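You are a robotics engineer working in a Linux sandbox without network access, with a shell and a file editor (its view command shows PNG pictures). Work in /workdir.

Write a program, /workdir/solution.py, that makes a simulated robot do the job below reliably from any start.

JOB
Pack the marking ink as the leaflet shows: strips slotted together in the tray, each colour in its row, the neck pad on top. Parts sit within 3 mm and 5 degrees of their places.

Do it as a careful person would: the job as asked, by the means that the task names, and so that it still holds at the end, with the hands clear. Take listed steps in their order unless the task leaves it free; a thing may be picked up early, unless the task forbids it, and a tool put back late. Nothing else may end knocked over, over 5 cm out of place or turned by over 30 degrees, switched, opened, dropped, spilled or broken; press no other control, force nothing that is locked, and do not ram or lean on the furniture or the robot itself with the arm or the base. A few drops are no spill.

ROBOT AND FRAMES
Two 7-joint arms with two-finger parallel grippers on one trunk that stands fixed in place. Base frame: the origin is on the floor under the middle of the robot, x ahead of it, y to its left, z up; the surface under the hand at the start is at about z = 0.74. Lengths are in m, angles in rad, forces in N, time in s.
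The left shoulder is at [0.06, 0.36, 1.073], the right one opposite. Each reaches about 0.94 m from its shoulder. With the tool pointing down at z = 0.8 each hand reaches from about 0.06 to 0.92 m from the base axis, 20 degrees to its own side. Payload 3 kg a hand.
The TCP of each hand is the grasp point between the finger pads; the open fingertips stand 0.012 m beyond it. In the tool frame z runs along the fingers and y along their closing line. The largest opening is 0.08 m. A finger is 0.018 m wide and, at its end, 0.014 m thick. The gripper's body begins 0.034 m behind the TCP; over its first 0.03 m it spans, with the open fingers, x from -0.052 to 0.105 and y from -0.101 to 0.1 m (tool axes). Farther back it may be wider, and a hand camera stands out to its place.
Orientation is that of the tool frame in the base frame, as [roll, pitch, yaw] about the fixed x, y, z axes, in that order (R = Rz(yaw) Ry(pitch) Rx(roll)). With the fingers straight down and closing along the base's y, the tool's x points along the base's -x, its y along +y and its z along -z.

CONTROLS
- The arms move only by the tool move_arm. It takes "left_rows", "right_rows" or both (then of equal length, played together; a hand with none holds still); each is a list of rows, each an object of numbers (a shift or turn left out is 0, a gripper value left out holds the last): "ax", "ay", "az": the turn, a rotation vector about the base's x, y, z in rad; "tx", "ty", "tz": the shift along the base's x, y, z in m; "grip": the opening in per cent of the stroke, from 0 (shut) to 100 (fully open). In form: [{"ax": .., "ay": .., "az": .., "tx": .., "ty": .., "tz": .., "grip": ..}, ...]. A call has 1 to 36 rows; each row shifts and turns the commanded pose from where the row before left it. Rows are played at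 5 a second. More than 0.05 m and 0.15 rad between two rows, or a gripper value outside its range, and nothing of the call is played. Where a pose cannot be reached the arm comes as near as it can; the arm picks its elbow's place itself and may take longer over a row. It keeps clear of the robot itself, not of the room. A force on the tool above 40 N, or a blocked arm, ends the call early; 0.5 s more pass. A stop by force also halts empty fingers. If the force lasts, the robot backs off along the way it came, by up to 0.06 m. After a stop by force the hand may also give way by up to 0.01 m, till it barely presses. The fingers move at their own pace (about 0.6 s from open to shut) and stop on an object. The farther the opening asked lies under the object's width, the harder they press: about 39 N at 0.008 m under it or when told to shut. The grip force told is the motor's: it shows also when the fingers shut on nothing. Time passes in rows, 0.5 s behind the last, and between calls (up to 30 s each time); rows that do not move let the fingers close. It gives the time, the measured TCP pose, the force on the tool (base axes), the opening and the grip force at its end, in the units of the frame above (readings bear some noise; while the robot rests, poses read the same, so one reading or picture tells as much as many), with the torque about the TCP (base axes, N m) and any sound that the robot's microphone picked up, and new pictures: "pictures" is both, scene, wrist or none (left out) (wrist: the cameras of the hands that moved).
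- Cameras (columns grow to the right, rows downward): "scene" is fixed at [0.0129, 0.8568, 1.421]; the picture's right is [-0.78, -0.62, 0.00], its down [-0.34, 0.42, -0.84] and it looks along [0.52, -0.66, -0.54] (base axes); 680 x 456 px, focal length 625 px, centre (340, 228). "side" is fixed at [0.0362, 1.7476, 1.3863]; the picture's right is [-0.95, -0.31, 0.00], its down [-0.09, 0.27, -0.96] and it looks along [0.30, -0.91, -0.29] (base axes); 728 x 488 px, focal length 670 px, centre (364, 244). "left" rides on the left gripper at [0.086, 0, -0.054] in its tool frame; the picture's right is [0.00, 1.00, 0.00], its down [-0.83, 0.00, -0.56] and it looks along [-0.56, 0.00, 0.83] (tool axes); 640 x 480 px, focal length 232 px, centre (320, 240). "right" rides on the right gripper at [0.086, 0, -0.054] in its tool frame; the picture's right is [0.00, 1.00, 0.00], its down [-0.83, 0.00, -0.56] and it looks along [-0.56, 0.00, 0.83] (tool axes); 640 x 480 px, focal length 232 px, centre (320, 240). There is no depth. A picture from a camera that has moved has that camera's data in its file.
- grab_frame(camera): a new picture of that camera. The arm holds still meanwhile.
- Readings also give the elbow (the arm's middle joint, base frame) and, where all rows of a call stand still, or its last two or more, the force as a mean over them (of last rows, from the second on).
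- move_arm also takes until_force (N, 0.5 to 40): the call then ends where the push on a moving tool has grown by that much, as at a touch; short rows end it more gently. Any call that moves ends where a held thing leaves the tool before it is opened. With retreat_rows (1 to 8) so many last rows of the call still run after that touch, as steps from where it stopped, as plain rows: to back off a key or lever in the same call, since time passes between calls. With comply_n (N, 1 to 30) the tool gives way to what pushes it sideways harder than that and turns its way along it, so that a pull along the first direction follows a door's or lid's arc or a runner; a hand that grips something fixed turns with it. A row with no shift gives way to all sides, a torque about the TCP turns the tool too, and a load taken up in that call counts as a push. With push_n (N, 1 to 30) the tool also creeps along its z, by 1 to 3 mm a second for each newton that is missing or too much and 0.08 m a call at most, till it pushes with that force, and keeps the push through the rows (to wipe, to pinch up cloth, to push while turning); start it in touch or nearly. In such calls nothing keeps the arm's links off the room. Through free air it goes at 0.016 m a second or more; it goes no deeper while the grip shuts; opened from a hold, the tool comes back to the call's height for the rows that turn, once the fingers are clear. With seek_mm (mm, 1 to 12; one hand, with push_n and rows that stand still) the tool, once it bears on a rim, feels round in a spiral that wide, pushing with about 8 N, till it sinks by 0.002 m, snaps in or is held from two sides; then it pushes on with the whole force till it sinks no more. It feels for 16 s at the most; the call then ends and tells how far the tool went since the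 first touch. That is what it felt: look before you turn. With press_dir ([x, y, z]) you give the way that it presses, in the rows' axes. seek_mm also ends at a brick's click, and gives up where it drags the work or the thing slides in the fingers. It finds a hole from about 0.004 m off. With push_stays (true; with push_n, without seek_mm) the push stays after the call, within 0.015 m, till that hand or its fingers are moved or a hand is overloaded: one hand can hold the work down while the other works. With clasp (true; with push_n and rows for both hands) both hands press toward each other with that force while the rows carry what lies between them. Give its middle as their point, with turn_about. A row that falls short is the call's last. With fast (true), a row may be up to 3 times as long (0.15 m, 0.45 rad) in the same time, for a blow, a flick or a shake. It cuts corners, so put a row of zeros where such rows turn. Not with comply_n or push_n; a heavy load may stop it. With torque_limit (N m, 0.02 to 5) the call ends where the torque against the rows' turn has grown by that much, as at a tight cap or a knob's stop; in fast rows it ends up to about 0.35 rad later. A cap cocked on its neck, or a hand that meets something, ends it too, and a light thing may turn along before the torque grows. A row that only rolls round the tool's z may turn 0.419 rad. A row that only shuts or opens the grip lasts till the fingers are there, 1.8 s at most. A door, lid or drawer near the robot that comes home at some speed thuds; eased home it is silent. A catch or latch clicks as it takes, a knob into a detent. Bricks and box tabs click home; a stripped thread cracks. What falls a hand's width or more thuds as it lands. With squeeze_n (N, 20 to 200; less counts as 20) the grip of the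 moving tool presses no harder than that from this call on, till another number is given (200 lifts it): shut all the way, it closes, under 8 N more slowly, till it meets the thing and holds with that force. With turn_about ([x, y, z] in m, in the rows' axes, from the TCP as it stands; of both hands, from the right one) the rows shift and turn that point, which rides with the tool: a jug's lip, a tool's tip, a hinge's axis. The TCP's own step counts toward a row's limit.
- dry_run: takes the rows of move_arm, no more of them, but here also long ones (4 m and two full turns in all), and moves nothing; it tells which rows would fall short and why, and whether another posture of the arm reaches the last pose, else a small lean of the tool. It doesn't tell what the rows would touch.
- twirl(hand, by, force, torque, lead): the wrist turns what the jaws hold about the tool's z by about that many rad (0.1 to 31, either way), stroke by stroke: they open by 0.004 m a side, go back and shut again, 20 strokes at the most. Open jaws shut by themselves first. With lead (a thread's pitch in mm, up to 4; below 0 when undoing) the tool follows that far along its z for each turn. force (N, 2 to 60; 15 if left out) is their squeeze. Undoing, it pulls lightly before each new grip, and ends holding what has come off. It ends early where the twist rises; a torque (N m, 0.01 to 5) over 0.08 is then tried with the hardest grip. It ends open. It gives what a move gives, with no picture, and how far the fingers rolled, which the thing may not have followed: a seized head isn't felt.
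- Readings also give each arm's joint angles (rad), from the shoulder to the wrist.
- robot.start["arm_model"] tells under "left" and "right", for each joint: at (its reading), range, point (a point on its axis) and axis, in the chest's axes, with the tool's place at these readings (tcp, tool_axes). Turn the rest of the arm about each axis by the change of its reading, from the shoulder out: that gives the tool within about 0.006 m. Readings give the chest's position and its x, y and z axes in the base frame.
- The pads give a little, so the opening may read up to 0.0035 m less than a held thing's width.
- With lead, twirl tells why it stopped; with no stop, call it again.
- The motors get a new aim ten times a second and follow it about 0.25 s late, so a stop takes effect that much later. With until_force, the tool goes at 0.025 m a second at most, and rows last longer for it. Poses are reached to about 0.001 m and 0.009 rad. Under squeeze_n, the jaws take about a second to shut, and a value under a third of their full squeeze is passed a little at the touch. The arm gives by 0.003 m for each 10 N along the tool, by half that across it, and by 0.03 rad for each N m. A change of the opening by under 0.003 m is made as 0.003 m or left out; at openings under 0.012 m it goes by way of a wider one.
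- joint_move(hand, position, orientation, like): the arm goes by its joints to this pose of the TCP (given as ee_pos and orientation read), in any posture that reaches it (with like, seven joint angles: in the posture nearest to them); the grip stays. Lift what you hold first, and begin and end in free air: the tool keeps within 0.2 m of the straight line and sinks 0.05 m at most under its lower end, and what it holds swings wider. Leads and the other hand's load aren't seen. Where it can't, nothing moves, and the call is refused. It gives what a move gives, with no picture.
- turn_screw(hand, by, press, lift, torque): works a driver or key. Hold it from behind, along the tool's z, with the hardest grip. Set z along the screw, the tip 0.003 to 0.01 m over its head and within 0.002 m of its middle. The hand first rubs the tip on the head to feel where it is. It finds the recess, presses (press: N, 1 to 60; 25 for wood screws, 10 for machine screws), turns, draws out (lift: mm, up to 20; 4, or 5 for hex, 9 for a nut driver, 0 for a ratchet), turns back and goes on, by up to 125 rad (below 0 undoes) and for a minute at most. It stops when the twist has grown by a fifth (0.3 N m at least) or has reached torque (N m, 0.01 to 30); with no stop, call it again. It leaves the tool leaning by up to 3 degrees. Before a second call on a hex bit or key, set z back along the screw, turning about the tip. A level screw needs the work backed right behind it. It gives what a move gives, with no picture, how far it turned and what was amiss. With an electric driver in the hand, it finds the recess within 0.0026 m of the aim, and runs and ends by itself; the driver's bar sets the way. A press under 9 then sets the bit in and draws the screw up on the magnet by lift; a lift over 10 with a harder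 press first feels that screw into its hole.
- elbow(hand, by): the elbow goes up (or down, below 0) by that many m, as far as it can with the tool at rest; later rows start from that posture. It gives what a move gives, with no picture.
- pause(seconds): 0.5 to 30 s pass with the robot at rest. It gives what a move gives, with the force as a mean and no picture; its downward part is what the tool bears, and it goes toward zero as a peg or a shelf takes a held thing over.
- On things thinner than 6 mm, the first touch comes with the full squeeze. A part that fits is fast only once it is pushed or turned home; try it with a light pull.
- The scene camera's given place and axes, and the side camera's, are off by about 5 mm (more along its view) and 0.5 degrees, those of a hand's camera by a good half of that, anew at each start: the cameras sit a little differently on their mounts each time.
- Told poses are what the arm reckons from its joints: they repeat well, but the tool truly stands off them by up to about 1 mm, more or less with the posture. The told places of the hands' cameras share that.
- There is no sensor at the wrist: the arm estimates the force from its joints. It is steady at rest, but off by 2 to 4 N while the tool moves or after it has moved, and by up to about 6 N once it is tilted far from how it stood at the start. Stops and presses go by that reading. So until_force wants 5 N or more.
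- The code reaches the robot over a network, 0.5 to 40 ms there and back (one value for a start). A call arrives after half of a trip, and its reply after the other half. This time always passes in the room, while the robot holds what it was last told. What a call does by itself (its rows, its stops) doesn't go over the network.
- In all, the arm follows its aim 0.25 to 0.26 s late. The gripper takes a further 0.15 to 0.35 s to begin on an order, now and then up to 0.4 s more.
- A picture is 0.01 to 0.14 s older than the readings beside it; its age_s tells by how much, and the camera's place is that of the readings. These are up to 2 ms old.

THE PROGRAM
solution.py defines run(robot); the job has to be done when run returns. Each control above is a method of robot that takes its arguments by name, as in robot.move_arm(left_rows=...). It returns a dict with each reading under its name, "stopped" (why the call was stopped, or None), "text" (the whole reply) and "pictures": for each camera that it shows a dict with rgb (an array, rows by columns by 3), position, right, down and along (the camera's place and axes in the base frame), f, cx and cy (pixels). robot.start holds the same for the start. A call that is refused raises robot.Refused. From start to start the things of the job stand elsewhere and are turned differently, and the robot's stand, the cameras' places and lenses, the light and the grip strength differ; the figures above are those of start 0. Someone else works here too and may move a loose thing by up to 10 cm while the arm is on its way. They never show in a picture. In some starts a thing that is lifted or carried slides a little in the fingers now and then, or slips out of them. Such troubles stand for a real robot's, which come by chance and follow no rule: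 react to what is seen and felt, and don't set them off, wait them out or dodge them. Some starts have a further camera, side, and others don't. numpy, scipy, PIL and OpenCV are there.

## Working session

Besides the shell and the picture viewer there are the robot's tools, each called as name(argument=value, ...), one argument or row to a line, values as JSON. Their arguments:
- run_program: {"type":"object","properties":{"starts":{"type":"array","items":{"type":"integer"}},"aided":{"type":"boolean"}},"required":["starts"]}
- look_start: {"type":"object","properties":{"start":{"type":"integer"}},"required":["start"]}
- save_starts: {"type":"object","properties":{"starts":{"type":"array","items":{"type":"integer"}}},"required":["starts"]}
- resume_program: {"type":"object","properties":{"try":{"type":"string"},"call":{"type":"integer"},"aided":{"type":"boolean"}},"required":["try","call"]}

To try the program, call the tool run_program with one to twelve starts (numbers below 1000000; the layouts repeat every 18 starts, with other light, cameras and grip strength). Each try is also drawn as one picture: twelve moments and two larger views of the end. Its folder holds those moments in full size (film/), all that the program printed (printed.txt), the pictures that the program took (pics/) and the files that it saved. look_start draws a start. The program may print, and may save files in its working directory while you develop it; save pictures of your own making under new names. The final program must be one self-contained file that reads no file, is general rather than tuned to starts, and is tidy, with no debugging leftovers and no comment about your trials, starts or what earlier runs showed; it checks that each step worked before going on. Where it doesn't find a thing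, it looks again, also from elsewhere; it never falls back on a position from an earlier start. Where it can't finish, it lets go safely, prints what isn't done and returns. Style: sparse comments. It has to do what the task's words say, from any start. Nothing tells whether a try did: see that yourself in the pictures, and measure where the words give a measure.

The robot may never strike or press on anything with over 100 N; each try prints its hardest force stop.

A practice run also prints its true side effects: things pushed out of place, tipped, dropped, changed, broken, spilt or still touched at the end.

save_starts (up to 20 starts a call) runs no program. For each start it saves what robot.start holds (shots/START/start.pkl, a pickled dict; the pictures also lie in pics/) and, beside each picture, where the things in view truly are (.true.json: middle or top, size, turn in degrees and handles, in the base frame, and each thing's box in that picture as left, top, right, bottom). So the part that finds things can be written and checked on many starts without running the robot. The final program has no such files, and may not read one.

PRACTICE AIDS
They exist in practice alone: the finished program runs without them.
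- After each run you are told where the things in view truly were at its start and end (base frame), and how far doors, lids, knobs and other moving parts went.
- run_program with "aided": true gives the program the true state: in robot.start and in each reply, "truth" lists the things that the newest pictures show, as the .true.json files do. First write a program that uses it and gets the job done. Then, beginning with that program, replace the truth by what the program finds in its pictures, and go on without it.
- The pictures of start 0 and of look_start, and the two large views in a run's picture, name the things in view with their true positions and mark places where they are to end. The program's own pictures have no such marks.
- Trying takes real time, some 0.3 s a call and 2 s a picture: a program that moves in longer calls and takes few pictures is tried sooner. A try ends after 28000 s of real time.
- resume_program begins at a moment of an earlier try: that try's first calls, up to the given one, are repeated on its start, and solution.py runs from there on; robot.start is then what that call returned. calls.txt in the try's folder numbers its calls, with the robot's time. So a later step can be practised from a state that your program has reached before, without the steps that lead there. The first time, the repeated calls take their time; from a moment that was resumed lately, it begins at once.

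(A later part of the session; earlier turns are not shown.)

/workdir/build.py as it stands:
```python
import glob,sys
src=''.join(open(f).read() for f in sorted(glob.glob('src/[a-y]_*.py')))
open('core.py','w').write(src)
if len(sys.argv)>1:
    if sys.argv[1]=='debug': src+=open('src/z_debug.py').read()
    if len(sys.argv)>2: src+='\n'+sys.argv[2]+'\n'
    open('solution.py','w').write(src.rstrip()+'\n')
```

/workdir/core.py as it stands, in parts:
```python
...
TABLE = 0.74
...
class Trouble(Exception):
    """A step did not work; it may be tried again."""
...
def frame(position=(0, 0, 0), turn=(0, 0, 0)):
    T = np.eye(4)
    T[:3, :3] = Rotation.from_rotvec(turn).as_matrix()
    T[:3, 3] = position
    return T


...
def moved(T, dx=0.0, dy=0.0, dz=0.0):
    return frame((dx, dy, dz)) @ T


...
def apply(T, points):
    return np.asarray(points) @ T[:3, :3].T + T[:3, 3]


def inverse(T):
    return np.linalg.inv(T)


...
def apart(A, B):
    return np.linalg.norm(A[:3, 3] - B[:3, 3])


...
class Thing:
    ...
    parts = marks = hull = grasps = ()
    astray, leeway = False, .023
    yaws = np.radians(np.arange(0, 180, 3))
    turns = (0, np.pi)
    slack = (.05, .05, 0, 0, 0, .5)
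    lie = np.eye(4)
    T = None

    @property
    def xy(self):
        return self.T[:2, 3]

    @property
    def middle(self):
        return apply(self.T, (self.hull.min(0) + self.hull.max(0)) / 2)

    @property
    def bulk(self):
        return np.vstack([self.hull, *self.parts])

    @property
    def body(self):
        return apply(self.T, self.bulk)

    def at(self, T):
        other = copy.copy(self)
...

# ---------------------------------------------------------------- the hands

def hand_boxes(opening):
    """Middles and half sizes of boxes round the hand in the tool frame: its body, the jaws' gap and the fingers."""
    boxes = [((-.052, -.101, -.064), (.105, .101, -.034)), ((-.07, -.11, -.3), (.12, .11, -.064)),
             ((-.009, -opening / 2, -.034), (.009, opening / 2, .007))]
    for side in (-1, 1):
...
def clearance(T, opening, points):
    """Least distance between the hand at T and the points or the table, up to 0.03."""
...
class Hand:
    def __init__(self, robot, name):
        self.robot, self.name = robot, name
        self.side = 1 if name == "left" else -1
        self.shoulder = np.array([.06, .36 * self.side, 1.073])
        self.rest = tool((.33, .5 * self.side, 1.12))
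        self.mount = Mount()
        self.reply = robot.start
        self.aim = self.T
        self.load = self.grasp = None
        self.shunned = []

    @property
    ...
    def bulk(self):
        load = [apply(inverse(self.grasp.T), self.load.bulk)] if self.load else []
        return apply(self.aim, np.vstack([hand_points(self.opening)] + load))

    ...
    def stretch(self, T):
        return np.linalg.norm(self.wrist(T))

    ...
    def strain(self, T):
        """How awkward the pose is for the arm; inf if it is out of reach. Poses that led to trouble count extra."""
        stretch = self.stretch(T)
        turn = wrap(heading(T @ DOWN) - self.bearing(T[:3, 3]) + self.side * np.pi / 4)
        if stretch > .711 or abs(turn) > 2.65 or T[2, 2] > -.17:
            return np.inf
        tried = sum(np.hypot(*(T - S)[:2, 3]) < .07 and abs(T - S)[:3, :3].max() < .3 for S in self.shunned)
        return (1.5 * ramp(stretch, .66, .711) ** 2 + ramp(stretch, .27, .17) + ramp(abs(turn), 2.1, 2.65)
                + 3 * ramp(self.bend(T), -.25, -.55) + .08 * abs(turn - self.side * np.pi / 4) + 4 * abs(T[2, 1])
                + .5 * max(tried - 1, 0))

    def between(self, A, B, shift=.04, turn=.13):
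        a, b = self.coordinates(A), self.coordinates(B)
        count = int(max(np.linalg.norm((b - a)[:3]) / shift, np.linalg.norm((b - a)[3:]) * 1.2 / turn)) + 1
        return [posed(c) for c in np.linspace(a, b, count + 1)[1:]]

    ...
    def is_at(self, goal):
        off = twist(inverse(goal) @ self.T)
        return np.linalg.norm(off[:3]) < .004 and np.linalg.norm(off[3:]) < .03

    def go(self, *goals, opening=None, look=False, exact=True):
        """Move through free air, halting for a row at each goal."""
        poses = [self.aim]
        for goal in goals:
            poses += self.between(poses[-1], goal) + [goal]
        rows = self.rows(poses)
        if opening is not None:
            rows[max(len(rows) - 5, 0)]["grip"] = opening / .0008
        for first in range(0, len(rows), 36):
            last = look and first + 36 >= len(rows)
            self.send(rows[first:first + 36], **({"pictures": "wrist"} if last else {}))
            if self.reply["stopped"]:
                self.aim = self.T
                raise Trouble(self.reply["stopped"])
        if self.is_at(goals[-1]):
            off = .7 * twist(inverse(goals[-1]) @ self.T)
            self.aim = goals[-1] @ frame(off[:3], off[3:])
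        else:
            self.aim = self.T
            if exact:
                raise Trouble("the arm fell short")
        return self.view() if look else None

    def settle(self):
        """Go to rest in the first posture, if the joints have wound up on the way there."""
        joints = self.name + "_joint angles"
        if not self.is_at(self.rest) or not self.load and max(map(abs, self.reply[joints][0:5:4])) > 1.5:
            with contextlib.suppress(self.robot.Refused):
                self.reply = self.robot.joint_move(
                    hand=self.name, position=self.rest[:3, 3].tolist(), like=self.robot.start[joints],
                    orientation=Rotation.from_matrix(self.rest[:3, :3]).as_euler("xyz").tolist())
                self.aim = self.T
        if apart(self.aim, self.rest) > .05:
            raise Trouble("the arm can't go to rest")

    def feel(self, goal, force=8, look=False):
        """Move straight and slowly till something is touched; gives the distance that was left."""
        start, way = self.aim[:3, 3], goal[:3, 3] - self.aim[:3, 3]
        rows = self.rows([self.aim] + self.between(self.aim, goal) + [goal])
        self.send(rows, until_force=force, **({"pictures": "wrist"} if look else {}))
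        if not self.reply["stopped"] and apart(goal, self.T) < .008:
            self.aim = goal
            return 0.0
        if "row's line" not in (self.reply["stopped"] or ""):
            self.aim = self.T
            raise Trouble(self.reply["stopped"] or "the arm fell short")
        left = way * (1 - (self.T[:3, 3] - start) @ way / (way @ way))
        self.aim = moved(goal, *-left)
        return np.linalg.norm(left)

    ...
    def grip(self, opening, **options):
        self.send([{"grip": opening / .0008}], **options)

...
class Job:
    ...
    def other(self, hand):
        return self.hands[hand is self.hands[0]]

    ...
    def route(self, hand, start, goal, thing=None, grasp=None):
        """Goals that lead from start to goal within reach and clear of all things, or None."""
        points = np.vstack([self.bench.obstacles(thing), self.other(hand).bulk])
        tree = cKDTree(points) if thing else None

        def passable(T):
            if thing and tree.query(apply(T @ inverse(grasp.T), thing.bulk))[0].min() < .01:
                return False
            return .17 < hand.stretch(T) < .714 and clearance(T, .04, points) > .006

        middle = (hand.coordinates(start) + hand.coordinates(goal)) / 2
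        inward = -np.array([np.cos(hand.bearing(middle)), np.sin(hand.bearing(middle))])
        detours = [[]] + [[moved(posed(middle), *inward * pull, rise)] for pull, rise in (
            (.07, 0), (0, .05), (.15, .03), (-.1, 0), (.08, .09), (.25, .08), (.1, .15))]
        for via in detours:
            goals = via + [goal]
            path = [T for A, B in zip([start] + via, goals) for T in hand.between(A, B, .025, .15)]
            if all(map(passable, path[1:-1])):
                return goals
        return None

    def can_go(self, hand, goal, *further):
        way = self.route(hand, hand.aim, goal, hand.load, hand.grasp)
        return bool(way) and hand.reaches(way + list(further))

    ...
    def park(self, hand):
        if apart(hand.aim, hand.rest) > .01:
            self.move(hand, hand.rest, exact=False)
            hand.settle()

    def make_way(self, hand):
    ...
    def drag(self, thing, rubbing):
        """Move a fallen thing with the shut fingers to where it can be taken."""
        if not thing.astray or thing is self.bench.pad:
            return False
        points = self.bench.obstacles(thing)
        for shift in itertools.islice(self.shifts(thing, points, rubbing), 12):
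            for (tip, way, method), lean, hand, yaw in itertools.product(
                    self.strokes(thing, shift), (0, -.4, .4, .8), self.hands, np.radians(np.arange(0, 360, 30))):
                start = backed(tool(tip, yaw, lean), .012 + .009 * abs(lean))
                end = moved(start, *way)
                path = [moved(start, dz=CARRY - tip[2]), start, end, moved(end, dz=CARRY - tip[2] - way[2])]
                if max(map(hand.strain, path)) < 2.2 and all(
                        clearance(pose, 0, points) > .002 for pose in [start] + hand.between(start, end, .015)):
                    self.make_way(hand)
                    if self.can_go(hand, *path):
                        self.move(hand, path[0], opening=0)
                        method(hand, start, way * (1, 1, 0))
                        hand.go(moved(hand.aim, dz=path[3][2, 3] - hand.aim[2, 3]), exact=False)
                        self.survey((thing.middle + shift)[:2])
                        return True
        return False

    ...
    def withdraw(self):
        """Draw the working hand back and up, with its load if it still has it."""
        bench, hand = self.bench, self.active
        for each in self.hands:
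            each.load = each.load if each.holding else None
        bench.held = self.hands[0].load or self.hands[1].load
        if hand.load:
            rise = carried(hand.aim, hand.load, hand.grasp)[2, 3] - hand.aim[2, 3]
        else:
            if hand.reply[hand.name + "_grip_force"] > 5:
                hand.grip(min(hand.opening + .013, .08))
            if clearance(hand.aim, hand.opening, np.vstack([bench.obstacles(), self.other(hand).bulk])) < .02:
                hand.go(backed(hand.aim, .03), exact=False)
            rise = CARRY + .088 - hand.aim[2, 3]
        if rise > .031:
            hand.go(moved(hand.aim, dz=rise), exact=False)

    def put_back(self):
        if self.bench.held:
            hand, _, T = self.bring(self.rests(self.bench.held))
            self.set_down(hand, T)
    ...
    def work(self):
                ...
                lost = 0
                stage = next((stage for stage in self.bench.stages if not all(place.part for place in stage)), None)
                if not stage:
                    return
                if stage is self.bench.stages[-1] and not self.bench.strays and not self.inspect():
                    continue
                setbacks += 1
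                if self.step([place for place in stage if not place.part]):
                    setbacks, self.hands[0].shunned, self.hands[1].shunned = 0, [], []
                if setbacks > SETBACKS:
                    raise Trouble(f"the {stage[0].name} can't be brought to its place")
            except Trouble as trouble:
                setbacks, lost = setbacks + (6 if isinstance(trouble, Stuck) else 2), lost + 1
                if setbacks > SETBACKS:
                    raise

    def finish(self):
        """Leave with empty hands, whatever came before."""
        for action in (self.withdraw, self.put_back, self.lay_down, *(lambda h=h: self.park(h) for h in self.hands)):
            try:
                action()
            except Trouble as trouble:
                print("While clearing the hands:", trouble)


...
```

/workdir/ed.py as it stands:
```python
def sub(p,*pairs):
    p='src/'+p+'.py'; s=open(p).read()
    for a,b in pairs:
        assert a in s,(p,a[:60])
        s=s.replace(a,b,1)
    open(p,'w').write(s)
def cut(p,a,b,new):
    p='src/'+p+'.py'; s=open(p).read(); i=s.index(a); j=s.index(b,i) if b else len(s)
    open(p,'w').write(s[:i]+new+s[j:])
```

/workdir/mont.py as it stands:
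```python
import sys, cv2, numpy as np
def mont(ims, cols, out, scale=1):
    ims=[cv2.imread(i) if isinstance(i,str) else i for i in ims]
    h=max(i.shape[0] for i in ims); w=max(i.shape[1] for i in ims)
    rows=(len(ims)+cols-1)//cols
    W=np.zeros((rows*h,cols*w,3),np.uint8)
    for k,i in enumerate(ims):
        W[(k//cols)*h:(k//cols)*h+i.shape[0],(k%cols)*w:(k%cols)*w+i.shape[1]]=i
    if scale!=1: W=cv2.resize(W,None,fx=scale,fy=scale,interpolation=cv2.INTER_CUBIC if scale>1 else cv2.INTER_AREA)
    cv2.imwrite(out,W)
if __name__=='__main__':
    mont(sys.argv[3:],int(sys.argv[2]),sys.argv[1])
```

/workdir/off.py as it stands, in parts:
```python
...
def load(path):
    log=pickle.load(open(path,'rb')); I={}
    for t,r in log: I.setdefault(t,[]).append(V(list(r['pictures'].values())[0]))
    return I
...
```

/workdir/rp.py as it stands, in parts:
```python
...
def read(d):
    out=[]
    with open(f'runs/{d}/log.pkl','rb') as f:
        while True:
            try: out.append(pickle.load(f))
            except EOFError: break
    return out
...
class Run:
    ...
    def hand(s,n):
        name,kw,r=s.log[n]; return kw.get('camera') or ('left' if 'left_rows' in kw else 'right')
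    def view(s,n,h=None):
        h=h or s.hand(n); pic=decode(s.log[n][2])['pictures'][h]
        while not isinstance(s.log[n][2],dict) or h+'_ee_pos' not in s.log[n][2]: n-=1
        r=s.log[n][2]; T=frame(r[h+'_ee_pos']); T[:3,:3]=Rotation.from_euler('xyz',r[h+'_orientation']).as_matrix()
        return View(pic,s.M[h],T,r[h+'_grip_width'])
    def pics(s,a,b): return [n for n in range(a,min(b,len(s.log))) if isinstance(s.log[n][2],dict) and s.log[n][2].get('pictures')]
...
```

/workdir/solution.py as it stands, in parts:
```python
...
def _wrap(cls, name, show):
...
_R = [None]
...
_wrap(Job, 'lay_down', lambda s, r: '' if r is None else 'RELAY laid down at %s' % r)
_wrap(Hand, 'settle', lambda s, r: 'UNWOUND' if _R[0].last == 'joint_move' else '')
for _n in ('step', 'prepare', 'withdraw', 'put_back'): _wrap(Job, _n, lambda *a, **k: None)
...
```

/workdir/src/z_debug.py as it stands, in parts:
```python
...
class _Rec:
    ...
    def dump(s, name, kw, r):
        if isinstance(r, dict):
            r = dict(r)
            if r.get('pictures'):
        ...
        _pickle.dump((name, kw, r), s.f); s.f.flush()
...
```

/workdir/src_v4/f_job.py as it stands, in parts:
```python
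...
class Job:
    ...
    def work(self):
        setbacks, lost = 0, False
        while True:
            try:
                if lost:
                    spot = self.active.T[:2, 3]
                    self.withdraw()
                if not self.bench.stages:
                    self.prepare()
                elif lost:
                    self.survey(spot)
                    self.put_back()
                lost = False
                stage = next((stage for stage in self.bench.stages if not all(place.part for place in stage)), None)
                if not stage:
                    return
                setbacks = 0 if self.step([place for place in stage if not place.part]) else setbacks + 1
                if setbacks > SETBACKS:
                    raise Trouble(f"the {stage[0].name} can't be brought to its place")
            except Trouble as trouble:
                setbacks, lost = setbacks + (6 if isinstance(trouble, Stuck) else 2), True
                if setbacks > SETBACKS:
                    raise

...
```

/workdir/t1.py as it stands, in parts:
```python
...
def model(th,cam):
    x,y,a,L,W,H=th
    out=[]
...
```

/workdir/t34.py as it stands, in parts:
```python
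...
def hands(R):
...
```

```bash
cd /workdir && grep -n "" runs/028_start255/dbg.txt | grep -v "dry:" | sed -n '/^[0-9]*:1[6-9][0-9] /,$p' | cut -c1-190 | head -40; cat > t80.py <<'E'
import sys
from rp import *
R=Run(sys.argv[1]); a,b=int(sys.argv[2]),int(sys.argv[3])
for n in range(a,min(b+1,len(R.log))):
    name,kw,r=R.log[n]
    if not isinstance(r,dict): print(n,name,'REFUSED',r[:150]); continue
    h=kw.get('hand') or R.hand(n)
    if name=='dry_run': print(n,name,h,len(kw[h+'_rows']),r['text'][:int(sys.argv[4]) if len(sys.argv)>4 else 100].replace('\n',' ')); continue
    if h+'_ee_pos' not in r: print(n,name); continue
    print(n,name,h[0],len(kw.get(h+'_rows',[])),np.round(r[h+'_ee_pos'],3),np.round(np.degrees(r[h+'_orientation'])).astype(int),'J',np.round(r[h+'_joint angles'],2),'w%.3f'%r[h+'_grip_width'],(r['stopped'] or '')[:40])
E
python t80.py 028_start255 190 210 400
```

```text
88:161 315s refresh tray (0.7511,0.0063,0.7400,-87.9) s0.94 c0.00 h321 d0.2
89:161 315s seated black bottle True
90:162 315s choose == right black bottle grasp 0.30 lean -0.30/-0.30 roll 0.00 pick 0.665 put 0.676
91:163 319s refresh black bottle (0.8182,-0.3184,0.7400,0.0) s1.00 c0.00 h36 d1.5
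92:165 322s feel 0.0 F[-1.8, 2.2, 2.1]
93:168 329s check_grasp black bottle s0.71 c0.00 h52 [0.0 0.5 0.0 0.0 -0.0 0.0] w23.4 true [0.2 -0.2 -0.2] tilt 1
94:168 329s refresh tray (0.7504,0.0061,0.7400,-87.9) s0.99 c0.00 h182 d0.7
95:170 334s feel 2.7 F[-0.3, -0.1, 3.2]
96:172 337s refresh tray (0.7509,0.0060,0.7400,-87.9) s0.94 c0.00 h208 d0.5
97:172 337s seated black bottle True
98:173 337s choose == right neck pad grasp 0.00 lean -0.00/-0.00 roll 0.00 pick 0.611 put 0.571
99:175 348s refresh neck pad (0.5281,0.0076,0.7400,67.3) s0.86 c0.00 h562 d0.2
100:177 351s feel 0.0 F[-1.1, -2.2, 0.8]
101:180 358s check_grasp neck pad s0.88 c0.00 h314 [-0.6 1.1 0.1 0.8 6.8 -1.8] w2.6
102:182 363s feel 0.0 F[-0.4, -0.4, 3.8]
103:184 365s set_down RELAY (0.4400,0.2000,0.7400,180.0)
104:184 365s make_room RELAY room for bla0.526,-0.121!z0.760,t90,h156
105:185 365s choose == right blue bottle grasp 0.00 lean -0.00/-0.00 roll 0.00 pick 0.350 put 0.643
106:186 369s refresh blue bottle (0.4405,-0.1464,0.7400,0.0) s1.00 c0.00 h41 d0.2
107:188 373s feel 0.0 F[-0.2, -0.5, -0.2]
108:191 378s check_grasp blue bottle s0.91 c0.00 h118 [0.3 0.1 -0.0 0.0 -0.0 -0.0] w23.4 true [0.1 0.3 -0.6] tilt 0
109:193 383s feel 0.0 F[-1.2, -0.6, 5.5]
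110:195 386s set_down RELAY (0.6050,0.1250,0.7400,45.0)
111:195 386s make_room RELAY room for bla0.526,-0.121!z0.760,t90,h156
112:197 391s choose == left black bottle grasp 0.80 lean -0.77/0.80 roll 0.00 pick 0.481 put 0.663
113:198 399s refresh black bottle (0.5701,-0.1403,0.7601,155.5) s0.97 c0.00 h78 d0.9
114:199 404s feel 0.0 F[-1.3, 0.6, -2.5]
115:200 406s feel 0.0 F[-1.0, -0.2, -1.7]
116:!! TROUBLE 203 412.0 put the arm fell short
117:   refused joint_move it found no way there; nothing moved
118:!! TROUBLE 207 414.8 settle the arm can't go to rest
119:   refused joint_move it found no way there; nothing moved
120:!! TROUBLE 211 417.4 settle the arm can't go to rest
161:!! TROUBLE 251 417.4 lay_down there is no room for the black bottle
202:!! TROUBLE 291 417.4 lay_down there is no room for the black bottle
215:!! TROUBLE 303 417.4 hand_over the black bottle can't be passed to the other hand
256:!! TROUBLE 343 417.4 lay_down there is no room for the black bottle
257:   refused joint_move it found no way there; nothing moved
258:!! TROUBLE 345 431.7 settle the arm can't go to rest
259:END 345 431.7
190 move_arm r 5 [ 0.44  -0.146  0.948] [-180    0 -150] J [-0.26 -0.19  0.79  2.58  0.21  0.71 -0.17] w0.023 
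191 move_arm r 9 [0.605 0.124 0.947] [-180    0 -135] J [ 0.24  0.81  0.69  1.36 -0.53  1.16  0.21] w0.023 
192 move_arm r 2 [0.605 0.125 0.912] [ 180   -1 -135] J [ 0.26  0.86  0.66  1.36 -0.55  1.11  0.21] w0.023 
193 move_arm r 4 [0.605 0.125 0.828] [ 180    0 -135] J [ 0.29  0.97  0.6   1.38 -0.6   0.97  0.23] w0.023 
194 move_arm r 1 [0.605 0.125 0.828] [-180    0 -135] J [ 0.3   0.97  0.59  1.38 -0.6   0.98  0.23] w0.031 
195 move_arm r 5 [0.604 0.124 0.948] [-180    0 -135] J [ 0.26  0.8   0.65  1.36 -0.5   1.15  0.19] w0.031 
196 move_arm r 19 [ 0.33  -0.501  1.12 ] [ 180    0 -180] J [-0.58 -0.83  0.09  2.66  0.07  1.31 -0.55] w0.031 
197 dry_run left 13 every row is in reach
198 move_arm l 35 [ 0.49  -0.106  0.881] [-180  -44  -25] J [-1.41 -0.76  2.14  2.25 -0.56 -0.31 -1.86] w0.038 
199 move_arm l 4 [ 0.471 -0.096  0.782] [-180  -44  -24] J [-1.41 -1.05  2.22  2.23 -0.34 -0.48 -1.84] w0.038 
200 move_arm l 2 [ 0.49  -0.104  0.761] [-180  -44  -24] J [-1.48 -1.12  2.26  2.13 -0.35 -0.48 -1.82] w0.038 
201 move_arm l 1 [ 0.49  -0.104  0.761] [-180  -44  -24] J [-1.48 -1.12  2.26  2.13 -0.35 -0.48 -1.82] w0.023 
202 move_arm l 5 [ 0.49  -0.104  0.882] [-180  -44  -25] J [-1.41 -0.75  2.14  2.25 -0.56 -0.31 -1.87] w0.023 
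203 move_arm l 22 [ 0.636 -0.016  0.913] [142  -2  32] J [-2.56 -0.74  2.86  1.5  -2.05 -0.57  0.13] w0.023 
204 move_arm l 17 [ 0.635 -0.005  0.916] [143  -2  34] J [-2.54 -0.73  2.83  1.53 -2.05 -0.58  0.15] w0.023 
205 move_arm l 17 [0.624 0.001 0.922] [145   0  37] J [-2.55 -0.69  2.86  1.54 -2.17 -0.57  0.33] w0.023 
206 move_arm l 25 [0.594 0.05  0.941] [149   7  49] J [-2.57 -0.54  2.86  1.72 -2.28 -0.57  0.58] w0.023 
207 joint_move REFUSED it found no way there; nothing moved
208 move_arm l 23 [0.592 0.056 0.942] [149   8  51] J [-2.57 -0.52  2.85  1.74 -2.27 -0.58  0.6 ] w0.023 
209 move_arm l 23 [0.591 0.057 0.943] [149   8  52] J [-2.55 -0.52  2.83  1.74 -2.27 -0.57  0.63] w0.023 
210 move_arm l 22 [0.578 0.079 0.951] [151  11  58] J [-2.59 -0.45  2.86  1.82 -2.34 -0.57  0.76] w0.023 
```

```bash
cd /workdir && python - <<'E'
from rp import *
R=Run('028_start255')
m=R.log[0][2]['arm_model']
print(type(m), m.keys())
l=m['left']
print(l if len(str(l))<2500 else str(l)[:2500])
print(R.log[203][2]['text'][:900])
print('---');print(R.log[212][2]['text'][:900])
E
python t80.py 028_start255 343 345 400
```

```text
<class 'dict'> dict_keys(['left', 'right'])
{'at': [0.28379, -0.15115, 0.09058, 2.2986, 0.01606, 0.99379, 0.36373], 'range': [[-2.86234, 2.86234], [-1.72788, 1.72788], [-2.86234, 2.86234], [0.10472, 3.03687], [-2.86234, 2.86234], [-0.57596, 3.12414], [-3.64774, 2.07694]], 'point': [[0.06, 0.36, 0.0], [0.06, 0.36, 0.0], [0.0143, 0.3733, 0.3124], [0.0902, 0.3434, 0.3248], [0.4324, 0.2114, 0.1844], [0.4324, 0.2114, 0.1844], [0.5146, 0.1801, 0.0773]], 'axis': [[0.0, 0.0, -1.0], [0.28, 0.96, 0.0], [0.1446, -0.0422, -0.9886], [0.3647, 0.931, 0.0136], [-0.783, 0.2987, 0.5457], [0.3565, 0.9343, 0.0001], [0.0001, -0.0001, 1.0]], 'slides': [False, False, False, False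, False, False, False], 'tcp': [0.5146, 0.1801, -0.0227], 'tool_axes': [[-1.0, 0.0008, 0.0001], [0.0008, 1.0, 0.0001], [-0.0001, 0.0001, -1.0]]}
clock: 412.0
left_ee_pos: [0.6358, -0.0157, 0.9132]
left_orientation: [2.478, -0.033, 0.567]
left_contact_force: [-1.3, -0.9, -0.7]
left_wrist_torque: [0.22, -0.05, 0.31]
left_grip_width: 0.0231
left_grip_force: 24.7
left_joint angles: [-2.555, -0.744, 2.859, 1.503, -2.047, -0.574, 0.134]
left_elbow: [0.299, 0.2278, 1.252]
left hand out of reach, approached as far as the arm can: row 11 (row 11: joint 3, 6 at its end (1 is at the shoulder); short by 0.016 m and 0.105 rad)
right_ee_pos: [0.3311, -0.5, 1.1196]
right_orientation: [3.14, -0.001, -3.141]
right_contact_force: [-0.6, 0.3, 0.9]
right_wrist_torque: [-0.06, -0.13, -0.04]
right_grip_width: 0.0314
right_grip_force: 0.1
right_joint angles: [-0.585, -0.824, 0.087, 2.658, 0.066, 1.306, -0.543]
right_elbow: [-0.0831, -0.2569, 1.348]
left joints allow a turn about the tool's z of: [3.665, -1.92]
chest position: [0.0001, -0.0001, 1.0731]

---
left hand would fall short: row 1, 2, 3, 4 (row 1: joint 3, 6 at its end (1 is at the shoulder); short by 0.035 m and 0.401 rad; another posture of the arm reaches the last pose)
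343 dry_run left 4 left hand would fall short: row 1, 2, 3, 4 (row 1: joint 3, 6 at its end (1 is at the shoulder); short by 0.033 m and 0.384 rad; another posture of the arm reaches the last pose)
344 move_arm l 21 [0.568 0.094 0.956] [153  12  62] J [-2.6  -0.41  2.86  1.85 -2.39 -0.57  0.86] w0.023 
345 joint_move REFUSED it found no way there; nothing moved
```

```bash
cd /workdir && grep -v "dry:" runs/028_start258/dbg.txt | sed -n '/^3[4-9][0-9] /,$p' | cut -c1-170 | grep -v "refresh\|take_stock" | head -14;  python t80.py 028_start258 372 384 300
```

```text
341 619s choose == right green bottle grasp 0.00 lean -0.00/-0.00 roll 0.00 pick 0.267 put 0.000
344 631s feel 0.0 F[0.4, 0.5, 2.2]
   sound FORCED DROP 347 green bottle 0 7
   sound 348 thud
!! TROUBLE 348 634.8 put forced drop
353 648s locate tray (0.5846,0.0368,0.7400,-91.1) s0.78 c0.00 h628
353 648s locate leaflet (0.7980,-0.0606,0.7400,3.6) s0.92 c0.01 h132
353 648s locate strip rack (0.4646,0.2691,0.7400,-89.1) s0.75 c0.01 h566
353 648s locate neck pad (0.4046,0.0569,0.7400,90.5) s0.86 c0.00 h1140
375 684s locate tray (0.5844,0.0372,0.7400,-91.2) s0.76 c0.00 h1750
375 684s locate leaflet (0.7970,-0.0605,0.7400,3.6) s0.82 c0.01 h385
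375 684s locate strip rack (0.4636,0.2694,0.7400,-88.9) s0.72 c0.02 h1575
375 684s locate neck pad (0.4039,0.0570,0.7400,90.4) s0.86 c0.00 h4475
375 684s survey odd: [] seen gre0.365,-0.119!z0.760,t90,h138
372 move_arm r 11 [ 0.186 -0.12   0.95 ] [ 180    0 -103] J [ 0.2  -1.22  1.07  2.98  1.03  1.31 -1.  ] w0.080 
373 dry_run right 4 right hand would fall short: row 4 (row 4: joint 2, 4 at its end (1 is at the shoulder); short by 0.013 m and 0.07 rad; no clear posture reaches the last pose from here; it does with the tool turned by [-0.244, 0.07, 0.0] rad about the base axes)
374 dry_run right 1 every row is in reach
375 move_arm r 9 [ 0.454 -0.276  0.95 ] [-180    0 -137] J [-1.01 -0.68  1.26  2.63  0.83  0.95 -1.14] w0.080 
376 move_arm r 9 [ 0.331 -0.5    1.12 ] [180   0 180] J [-1.23 -1.    0.57  2.63  0.47  1.45 -0.96] w0.080 
377 dry_run left 6 every row is in reach
378 move_arm l 21 [ 0.363 -0.12   0.982] [-180    0  126] J [ 2.86 -0.98 -1.59  2.03 -1.04  1.3   0.71] w0.038 
379 move_arm l 18 [0.659 0.46  1.06 ] [180 -11 111] J [ 1.91 -1.11 -1.45  1.72 -1.22  1.76 -0.68] w0.080 
380 move_arm l 12 [0.42 0.12 1.06] [180 -17 111] J [ 2.2  -0.92 -1.24  2.19 -0.83  1.72  0.12] w0.080 
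381 move_arm l 13 [0.329 0.5   1.12 ] [-180    0  180] J [ 0.86 -1.46 -0.8   2.56 -0.83  1.85  0.44] w0.080 
382 move_arm r 13 [ 0.421 -0.1    1.06 ] [ 180  -17 -111] J [-0.87 -0.89  1.29  2.18  0.59  1.51 -1.12] w0.080 
383 move_arm r 12 [ 0.7   -0.401  1.06 ] [-180   -6 -123] J [-2.2  -0.74  1.84  1.63  0.62  1.35 -1.44] w0.080 
384 dry_run right 3 every row is in reach
```

```bash
cd /workdir && grep -v "dry:" runs/028_start261/dbg.txt | sed -n '/^19[0-9] /,$p' | cut -c1-200 | grep -v "refresh\|take_stock\|locate" | head -14;  python t80.py 028_start261 196 212 100; grep -c "" runs/028_start261/dbg.txt; grep -E "TROUBLE|FORCED|SHOVE|odd" runs/028_start261/dbg.txt | cut -c1-200 | head -12; ls runs/028_start261/film
```

```text
196 dry_run left 8 left hand would fall short: row 8 (row 8: joint 4 at its end (1 is at the shoulder); short by 0.075 
197 dry_run left 7 left hand would fall short: row 7 (row 7: joint 4 at its end (1 is at the shoulder); short by 0.075 
198 dry_run left 6 left hand would fall short: row 6 (row 6: joint 4 at its end (1 is at the shoulder); short by 0.073 
199 dry_run left 5 left hand would fall short: row 5 (row 5: joint 4 at its end (1 is at the shoulder); short by 0.073 
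200 move_arm l 12 [0.33  0.501 1.12 ] [-180    0 -180] J [ 0.86 -1.46 -0.8   2.56 -0.84  1.86  0.44] w0.080 
201 dry_run right 6 every row is in reach
202 move_arm r 23 [0.355 0.325 0.871] [-180    0  -90] J [-1.39 -1.11  2.21  1.26  0.88  1.19 -0.78] w0.000 
203 move_arm r 4 [0.355 0.325 0.79 ] [180   0 -90] J [-1.43 -1.23  2.28  1.22  0.94  1.1  -0.8 ] w0.000 
204 move_arm r 2 [0.355 0.326 0.778] [180   0 -90] J [-1.44 -1.25  2.28  1.2   0.95  1.08 -0.8 ] w0.000 stopped in row 1 (right hand): the force
205 move_arm r 5 [0.339 0.363 0.772] [-180    0  -90] J [-1.51 -1.35  2.29  0.96  0.93  1.15 -0.68] w0.000 
206 move_arm r 4 [0.338 0.362 0.872] [-180    0  -90] J [-1.48 -1.17  2.27  1.04  0.83  1.25 -0.67] w0.000 
207 move_arm r 1 [0.339 0.362 0.872] [-180    0  -90] J [-1.48 -1.17  2.27  1.04  0.83  1.25 -0.67] w0.013 
208 move_arm r 2 [0.338 0.362 0.886] [-180    0  -90] J [-1.47 -1.15  2.26  1.04  0.83  1.27 -0.67] w0.013 
209 move_arm r 3 [0.339 0.362 0.887] [-180    0  -90] J [-1.47 -1.15  2.26  1.04  0.83  1.27 -0.67] w0.013 
210 move_arm r 2 [0.339 0.362 0.887] [-180    0  -90] J [-1.47 -1.15  2.26  1.04  0.83  1.27 -0.67] w0.013 
211 move_arm r 3 [0.339 0.362 0.887] [-180    0  -90] J [-1.47 -1.15  2.26  1.04  0.83  1.27 -0.67] w0.013 
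212 move_arm r 2 [0.339 0.362 0.887] [-180    0  -90] J [-1.47 -1.15  2.26  1.04  0.83  1.27 -0.67] w0.013 
123
   sound FORCED DROP 33 long strip 6 11
!! TROUBLE 34 59.4 put forced drop
61 112s survey odd: [] seen lon0.511,0.177!z0.773,t0,h-145
   sound FORCED DROP 88 short strip 1 4
!! TROUBLE 89 171.6 step forced drop
116 225s survey odd: [('short', [0.387, 0.283, 0.763], -67.0, 132)] seen sho0.389,0.283!z0.763,t132,h-157
153 306s survey odd: [('short', [0.387, 0.283, 0.762], -67.0, 130)] seen sho0.388,0.282!z0.763,t129,h-157
189 378s survey odd: [('short', [0.387, 0.283, 0.762], -67.0, 130)] seen sho0.387,0.282!z0.763,t130,h-157
205 398s wipe SHOVE way [-15.3 37.0 -0.0]
!! TROUBLE 206 399.3 survey there is no clear way
!! TROUBLE 209 401.9 survey there is no clear way
!! TROUBLE 211 403.3 survey there is no clear way
00_0s.png
01_24s.png
02_44s.png
03_69s.png
04_93s.png
05_112s.png
06_145s.png
07_172s.png
08_214s.png
09_277s.png
10_331s.png
11_415s.png
```

```bash
cd /workdir && cat > t81.py <<'E'
import glob,pickle,numpy as np
from rp import read
out={}
for d in sorted(glob.glob('runs/02[3-8]_*')):
    d=d[5:]
    try: log=read(d)
    except Exception as e: continue
    rows=[]
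    for n,(name,kw,r) in enumerate(log):
        if name in('move_arm','joint_move','start') and isinstance(r,dict):
            for h in ('left','right'):
                if name=='start' or h+'_rows' in kw or kw.get('hand')==h:
                    rows.append((n,name,h,r[h+'_ee_pos'],r[h+'_orientation'],r[h+'_joint angles'],'out of reach' in r.get('text','')))
    out[d]=(rows,log[0][2]['arm_model'])
pickle.dump(out,open('joints.pkl','wb'))
E
time python t81.py; python - <<'E'
import pickle,numpy as np,collections
o=pickle.load(open('/workdir/joints.pkl','rb'))
lo=np.array([-2.862,-1.728,-2.862,.105,-2.862,-.576,-3.648]);hi=np.array([2.862,1.728,2.862,3.037,2.862,3.124,2.077])
for b in ('023','024','027','025','026','028'):
    J=np.array([r[5] for d in o if d.startswith(b) for r in o[d][0]]); oor=sum(r[6] for d in o if d.startswith(b) for r in o[d][0])
    jm=sum(r[1]=='joint_move' for d in o if d.startswith(b) for r in o[d][0])
    print(b,len(J),'oor',oor,'jm',jm,'min',J.min(0).round(2),'max',J.max(0).round(2),'near',(np.minimum(J-lo,hi-J)<.1).sum(0))
c=collections.Counter()
for d in o:
    for r in o[d][0]:
        if r[2]=='left' and np.linalg.norm(np.array(r[3])-(.33,.5,1.12))<.01: c[tuple(np.round(np.array(r[5][:3])*4)/4)]+=1
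print([(tuple(map(float,k)),v) for k,v in c.most_common(14)])
E
```

```text
023 2179 oor 1 jm 8 min [-2.52 -1.46 -0.89  0.73 -1.24 -0.11 -3.53] max [1.45 1.36 2.86 2.99 1.48 1.84 1.66] near [0 0 1 7 0 0 0]
024 2197 oor 1 jm 3 min [-2.57 -1.66 -2.62  0.92 -1.26  0.13 -3.07] max [2.5  1.51 2.81 3.03 1.62 1.82 1.72] near [0 1 1 9 0 0 0]
027 1507 oor 0 jm 2 min [-2.57 -1.48 -1.78  0.7  -1.4  -0.14 -3.45] max [2.12 1.33 2.53 2.77 1.4  1.84 2.09] near [0 0 0 0 0 0 2]
025 2467 oor 1 jm 11 min [-2.86 -1.72 -2.35  0.74 -1.52 -0.2  -3.  ] max [2.86 1.43 2.5  3.03 1.61 1.92 2.08] near [2 1 0 7 0 0 8]
026 2420 oor 0 jm 15 min [-2.61 -1.64 -2.23  0.96 -1.91  0.   -3.28] max [2.86 1.4  2.55 3.03 1.91 1.89 1.83] near [49  2  0  7  0  0  0]
028 3327 oor 36 jm 17 min [-2.66 -1.65 -2.62  0.73 -2.39 -0.58 -3.09] max [2.86 1.35 2.86 3.04 1.97 2.17 1.82] near [22  1 10 24  0  9  0]
[((-0.5, -0.75, -0.0), 79), ((-0.25, -0.75, -0.25), 75), ((-0.75, -0.75, 0.25), 51), ((-0.0, -0.75, -0.25), 24), ((-1.25, -1.0, 0.5), 21), ((-1.0, -1.0, 0.5), 18), ((-2.5, 1.25, 2.5), 17), ((-0.25, -0.75, -0.0), 13), ((0.75, -1.5, -0.75), 13), ((-0.0, -1.0, -0.25), 11), ((0.0, -1.0, -0.5), 8), ((-1.5, -1.25, 0.75), 7), ((-1.0, -1.0, 0.25), 6), ((0.25, -1.0, -0.5), 6)]
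real	0m4.674s
user	0m2.725s
sys	0m1.897s
```

```bash
cd /workdir && cat > t82.py <<'E'
import pickle,numpy as np
from core import *
o=pickle.load(open('/workdir/joints.pkl','rb'))
def fk(model,J,upto=7,P=None):
    T=frame(model['tcp']); T[:3,:3]=np.transpose(model['tool_axes'])
    if P is not None: T=frame(P)
    for a,p,ax in list(zip(np.array(J)-model['at'],np.array(model['point']),np.array(model['axis'])))[:upto][::-1]:
        T=frame(p,a*ax)@frame(-p)@T
    return moved(T,0,0,1.0733)
err=[];res=[]
for d,(rows,m) in o.items():
    for n,name,h,p,e,J,oor in rows[::3]+[r for r in rows if r[6]]:
        T=fk(m[h],J); err.append((np.linalg.norm(T[:3,3]-p),np.linalg.norm(Rotation.from_matrix(T[:3,:3].T@Rotation.from_euler('xyz',e).as_matrix()).as_rotvec())))
        J=np.array(J)
        if p[2]>.87 and (max(abs(J[[0,2,4]]))>2 or oor):
            s=1 if h=='left' else -1
            v1=np.array([-J[2],0,J[2],1.8,*J[4:]]); v2=np.array([0,0,0,1.8,0,1.1,0])
            P=np.array([fk(m[h],q)[:3,3] for a,b in((J,v1),(v1,v2)) for q in np.linspace(a,b,10)])
            res.append((P[:,2].min()-p[2],P[:,0].min(),(s*P[:,1]).max(),(s*P[:,1]).min()-s*p[1],P[:,2].max(),P[:,0].max()))
print(np.max(err,0),len(res)); res=np.array(res); print(res.min(0).round(3),res.max(0).round(3))
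print(fk(m['left'],[0,0,0,1.8,0,1.1,0]).round(2),fk(m['left'],[0,0,0,2,0,1.1,0]).round(2))
E
python t82.py
```

```text
[0.00215958 0.00491854] 350
[-1.000e-03  3.070e-01  3.600e-01 -2.450e-01  1.202e+00  6.700e-01] [0.002 0.67  0.571 0.002 1.464 0.863]
[[-0.97  0.    0.24  0.67]
 [ 0.    1.    0.    0.36]
 [-0.24  0.   -0.97  1.2 ]
 [ 0.    0.    0.    1.  ]] [[-1.    0.    0.04  0.62]
 [ 0.    1.    0.    0.36]
 [-0.04  0.   -1.    1.1 ]
 [ 0.    0.    0.    1.  ]]
```

```bash
cd /workdir && cp -r src src_v7 && cat > e1.py <<'E'
from ed import *
cut('d_hand','    def settle(self):','    def feel(','''    def pose_at(self, joints):
        model = {key: np.array(value) for key, value in self.robot.start["arm_model"][self.name].items()}
        T = frame(model["tcp"], Rotation.from_matrix(model["tool_axes"].T).as_rotvec())
        for turn, point, axis in reversed(list(zip(joints - model["at"], model["point"], model["axis"]))):
            T = frame(point, turn * axis) @ frame(-point) @ T
        return moved(T, *self.robot.start["chest position"])

    def unwind(self):
        """Go to rest by the joints. They turn back while the upper arm is upright and the hand high up."""
        now = self.joints
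        upright = np.r_[-now[2], 0, now[2], PLAIN[3], now[4:]]
        steps = np.r_[np.linspace(now, upright, 4)[1:], np.linspace(upright, PLAIN, 4)[1:]]
        for T, joints in [(self.pose_at(joints), joints) for joints in steps] + [(self.rest, PLAIN)]:
            with contextlib.suppress(self.robot.Refused):
                self.reply = self.robot.joint_move(
                    hand=self.name, position=T[:3, 3].tolist(), like=joints.tolist(),
                    orientation=Rotation.from_matrix(T[:3, :3]).as_euler("xyz").tolist())
                self.aim = self.T
                if self.reply["stopped"]:
                    raise Trouble(self.reply["stopped"])
        if apart(self.aim, self.rest) > .05:
            raise Trouble("the arm can't go to rest")

''')
sub('d_hand',
('''# ---------------------------------------------------------------- the hands

''','''# ---------------------------------------------------------------- the hands

PLAIN = np.array([0, 0, 0, 1.8, 0, 1.1, 0])


'''),
('        self.shunned = []\n','        self.shunned, self.missed = [], []\n'),
('''    @property
    def holding(self):''','''    @property
    def joints(self):
        return np.array(self.reply[self.name + "_joint angles"])

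    @property
    def winding(self):
        return abs(self.joints[0:5:2]).max()

    @property
    def holding(self):'''),
('''        tried = sum(np.hypot(*(T - S)[:2, 3]) < .07 and abs(T - S)[:3, :3].max() < .3 for S in self.shunned)
''',''),
('''        if stretch > .711 or abs(turn) > 2.65 or T[2, 2] > -.17:
''','''        tried, missed = (sum(np.hypot(*(T - S)[:2, 3]) < .07 and abs(T - S)[:3, :3].max() < .3 for S in poses)
                         for poses in (self.shunned, self.missed))
        if stretch > .711 or abs(turn) > 2.65 or T[2, 2] > -.17 or missed > 1:
'''),
('+ .5 * max(tried - 1, 0))','+ .5 * max(tried - 1, 0) + missed)'),
('''            if exact:
                raise''','''            if exact:
                self.missed.append(goals[-1])
                raise'''),
('''            self.aim = self.T
            raise Trouble(self.reply["stopped"] or''','''            self.aim = self.T
            self.missed += [] if self.reply["stopped"] else [goal]
            raise Trouble(self.reply["stopped"] or'''),
)
sub('f_job',
('''        def passable(T):
            if thing and tree.query(apply(T @ inverse(grasp.T), thing.bulk))[0].min() < .01:
                return False
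            return .17 < hand.stretch(T) < .714 and clearance(T, .04, points) > .006
''','''        def margin(T):
            load = tree.query(apply(T @ inverse(grasp.T), thing.bulk))[0].min() - .01 if thing else 1
            return min(load, hand.stretch(T) - .17, .714 - hand.stretch(T), clearance(T, .04, points) - .006)

        def passable(path):
            """Only the way out of a tight place may be narrow."""
            ahead, behind = itertools.tee(map(margin, path))
            return all(after > min(before + .002, 0) for before, after in zip(behind, itertools.islice(ahead, 1, None)))
'''),
('''            path = [T for A, B in zip([start] + via, goals) for T in hand.between(A, B, .025, .15)]
            if all(map(passable, path[1:-1])):
''','''            if passable([T for A, B in zip([start] + via, goals) for T in hand.between(A, B, .025, .15)][:-1]):
'''),
('''            hand.settle()
''','''            if not hand.is_at(hand.rest) or hand.winding > 1.5:
                hand.unwind()
'''),
('''                    if self.can_go(hand, *path):''','''                    if self.route(hand, path[3], hand.rest) and self.can_go(hand, *path):'''),
('''            hand.go(moved(hand.aim, dz=rise), exact=False)

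''','''            hand.go(moved(hand.aim, dz=rise), exact=False)
        if hand.winding > 2.7 and self.other(hand).parked:
            hand.unwind()

'''),
('''        if apart(hand.aim, hand.rest) > .01:
''','''        if not hand.parked:
'''),
('''                    setbacks, self.hands[0].shunned, self.hands[1].shunned = 0, [], []
''','''                    setbacks = 0
                    for hand in self.hands:
                        hand.shunned, hand.missed = [], []
'''),
('''    def finish(self):
        """Leave with empty hands, whatever came before."""
        for action in (self.withdraw, self.put_back, self.lay_down, *(lambda h=h: self.park(h) for h in self.hands)):
''','''    def let_go(self):
        """Lower the load where it is, till it touches."""
        for hand in (hand for hand in self.hands if hand.load):
            above = hand.aim
            hand.feel(moved(above, dz=TABLE - hand.bulk[:, 2].min()))
            hand.grip(hand.grasp.wide)
            hand.load = self.bench.held = None
            hand.go(above, exact=False)

    def finish(self):
        """Leave with empty hands, whatever came before."""
        parking = [lambda hand=hand: self.park(hand) for hand in self.hands]
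        for action in (self.withdraw, self.put_back, self.lay_down, self.let_go, *parking):
'''),
)
sub('d_hand',('''    @property
    def holding(self):''','''    @property
    def parked(self):
        return apart(self.aim, self.rest) < .01

    @property
    def holding(self):'''))
sub('z_debug',("_wrap(Hand, 'settle', lambda s, r: 'UNWOUND' if _R[0].last == 'joint_move' else '')","_wrap(Hand, 'unwind', lambda s, r: 'UNWOUND %s' % s.joints.round(1))"))
E
python e1.py && python build.py && python - <<'E'
import pickle
from rp import *
R=Run('028_start255')
s=R.log[0][2]
open('/workdir/solution.py','w').write(open('/workdir/core.py').read()+'''

MODEL=%r
def run(robot):
    import time
    class W:
        def __init__(s): s.start=dict(robot.start,arm_model=MODEL); s.start.setdefault('chest position',[0,0,1.0733]); s.Refused=robot.Refused
        def __getattr__(s,n):
            def f(**k):
                try: r=getattr(robot,n)(**k)
                except robot.Refused as e: print(n,'refused',e); raise
                print(n,r['clock'],np.round(k.get('like',0),2),r['left_joint angles'],r['left_ee_pos'],r['left_grip_width'],r['stopped']); return r
            return f
    h=Hand(W(),'left'); h.unwind()
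'''%(s['arm_model'],))
print(s['chest position'],s['chest axes'])
E
sed -n 198,206p runs/028_start255/calls.txt | cut -c1-100
```

```text
[-0.0, -0.0002, 1.0731] [[1.0, -0.0002, 0.0], [0.0002, 1.0, 0.0], [0.0, 0.0, 1.0]]
198 398.9 s move_arm
199 403.8 s move_arm
200 405.7 s move_arm
201 407.0 s move_arm
202 408.6 s move_arm
203 412.0 s move_arm
204 412.8 s move_arm
205 413.6 s move_arm
206 414.8 s move_arm
```

resume_program(
  try="028_start255",
  call=203,
  aided=true,
)

```text
start 255: the program crashed; ended at 416 s after 7 calls; force stops 0; side effects: ip black1 is still touched; picture: runs/029_start255/film.png
truly, at the start (base frame, m): bottle tray middle [0.747, 0.008, 0.775], turned 91.0 degrees; long strip middle [0.756, 0.256, 0.785], turned -101.0 degrees; long strip middle [0.795, 0.248, 0.785], turned -101.0 degrees; short strip middle [0.638, 0.278, 0.785], turned -101.0 degrees; short strip middle [0.677, 0.271, 0.785], turned -101.0 degrees; short strip middle [0.717, 0.263, 0.785], turned -101.0 degrees; black marking ink bottle middle [0.819, -0.318, 0.788], turned 95.0 degrees; black marking ink bottle middle [0.468, -0.314, 0.788], turned -71.0 degrees; black marking ink bottle middle [0.663, -0.312, 0.788], turned 111.0 degrees; blue marking ink bottle middle [0.754, -0.222, 0.788], turned -138.0 degrees; blue marking ink bottle middle [0.682, -0.396, 0.788], turned -55.0 degrees; blue marking ink bottle middle [0.441, -0.146, 0.788], turned 95.0 degrees; red marking ink bottle middle [0.584, -0.161, 0.788], turned 175.0 degrees; red marking ink bottle middle [0.515, -0.155, 0.788], turned 156.0 degrees; red marking ink bottle middle [0.416, -0.233, 0.788], turned 112.0 degrees; green marking ink bottle middle [0.825,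 -0.235, 0.788], turned 32.0 degrees
truly, at the end (base frame, m): bottle tray middle [0.751, 0.006, 0.775], turned 92.0 degrees; long strip middle [0.775, 0.008, 0.777], turned -88.0 degrees; long strip middle [0.728, 0.006, 0.777], turned -88.0 degrees; short strip middle [0.753, -0.04, 0.777], turned -178.0 degrees; short strip middle [0.751, 0.007, 0.777], turned 2.0 degrees; short strip middle [0.749, 0.054, 0.777], turned 2.0 degrees; black marking ink bottle middle [0.747, 0.078, 0.792], turned -173.0 degrees; black marking ink bottle middle [0.676, 0.202, 1.261], turned 1.0 degrees; black marking ink bottle middle [0.702, 0.076, 0.792], turned 136.0 degrees; blue marking ink bottle middle [0.754, -0.222, 0.788], turned -138.0 degrees; blue marking ink bottle middle [0.682, -0.396, 0.788], turned -55.0 degrees; blue marking ink bottle middle [0.605, 0.126, 0.788], turned 110.0 degrees; red marking ink bottle middle [0.585, -0.161, 0.788], turned 175.0 degrees; red marking ink bottle middle [0.512, -0.159, 0.788], turned 152.0 degrees; red marking ink bottle middle [0.416, -0.233, 0.788], turned 112.0 degrees; green marking ink bottle middle [0.825, -0.235, 0.788], turned 32.0 degrees
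joint_move 413.1 [-2.66 -0.5   2.86  1.6  -2.05 -0.57  0.13] [-2.653, -0.497, 2.852, 1.604, -2.035, -0.579, 0.122] [0.6659, 0.0471, 1.0424] 0.0231 None
joint_move 414.4 [-2.76 -0.25  2.86  1.7  -2.05 -0.57  0.13] [-2.751, -0.244, 2.854, 1.705, -2.047, -0.569, 0.134] [0.6665, 0.12, 1.1624] 0.0231 None
joint_move 415.7 [-2.86  0.    2.86  1.8  -2.05 -0.57  0.13] [-2.707, 0.003, 2.707, 1.806, -2.035, -0.571, 0.12] [0.6383, 0.194, 1.2705] 0.0231 None
joint_move refused it found no way there; nothing moved
joint_move refused it found no way there; nothing moved
joint_move refused it found no way there; nothing moved
joint_move refused it found no way there; nothing moved
Traceback (most recent call last):
  File "solution.py", line 1859, in run
    h=Hand(W(),'left'); h.unwind()
                        ~~~~~~~~^^
  File "solution.py", line 903, in unwind
    raise Trouble("the arm can't go to rest")
<run_path>.Trouble: the arm can't go to rest
```

```bash
cd /workdir && cat > mk_unw.py <<'E'
import sys
from rp import *
R=Run('028_start255')
s=R.log[0][2]
body=sys.stdin.read()
open('/workdir/solution.py','w').write(open('/workdir/core.py').read()+'''

MODEL=%r
def run(robot):
    class W:
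        def __init__(s): s.start=dict(robot.start,arm_model=MODEL); s.start.setdefault('chest position',[0,0,1.0733]); s.Refused=robot.Refused
        def __getattr__(s,n):
            def f(**k):
                try: r=getattr(robot,n)(**k)
                except robot.Refused as e: print('X',np.round(k.get('like',0),2),np.round(k.get('position',0),2),str(e)[:60]); raise
                print(r['clock'],np.round(k.get('like',0),2),np.round(r['left_joint angles'],2),np.round(r['left_ee_pos'],2),r['stopped'] or ''); return r
            return f
    h=Hand(W(),'left')
    def to(j):
        j=np.array(j,float); T=h.pose_at(j)
        try: h.reply=h.robot.joint_move(hand='left',position=T[:3,3].tolist(),like=j.tolist(),orientation=Rotation.from_matrix(T[:3,:3]).as_euler('xyz').tolist()); return True
        except h.robot.Refused: return False
'''%(s['arm_model'],)+''.join('    '+l+'\n' for l in body.splitlines()))
E
python mk_unw.py <<'E'
now=h.joints
up=np.r_[-now[2],0,now[2],1.8,now[4:]]
to(up)
for d in ([.3,0,-.3,0,0,0,0],[0,0,0,0,0,.3,0],[0,0,0,0,.3,0,0],[1,0,-1,0,0,0,0],[0,0,0,0,0,.8,0],[0,0,0,0,.8,0,0]):
    to(h.joints+d)
to(PLAIN)
E
```

```text
(no output)
```

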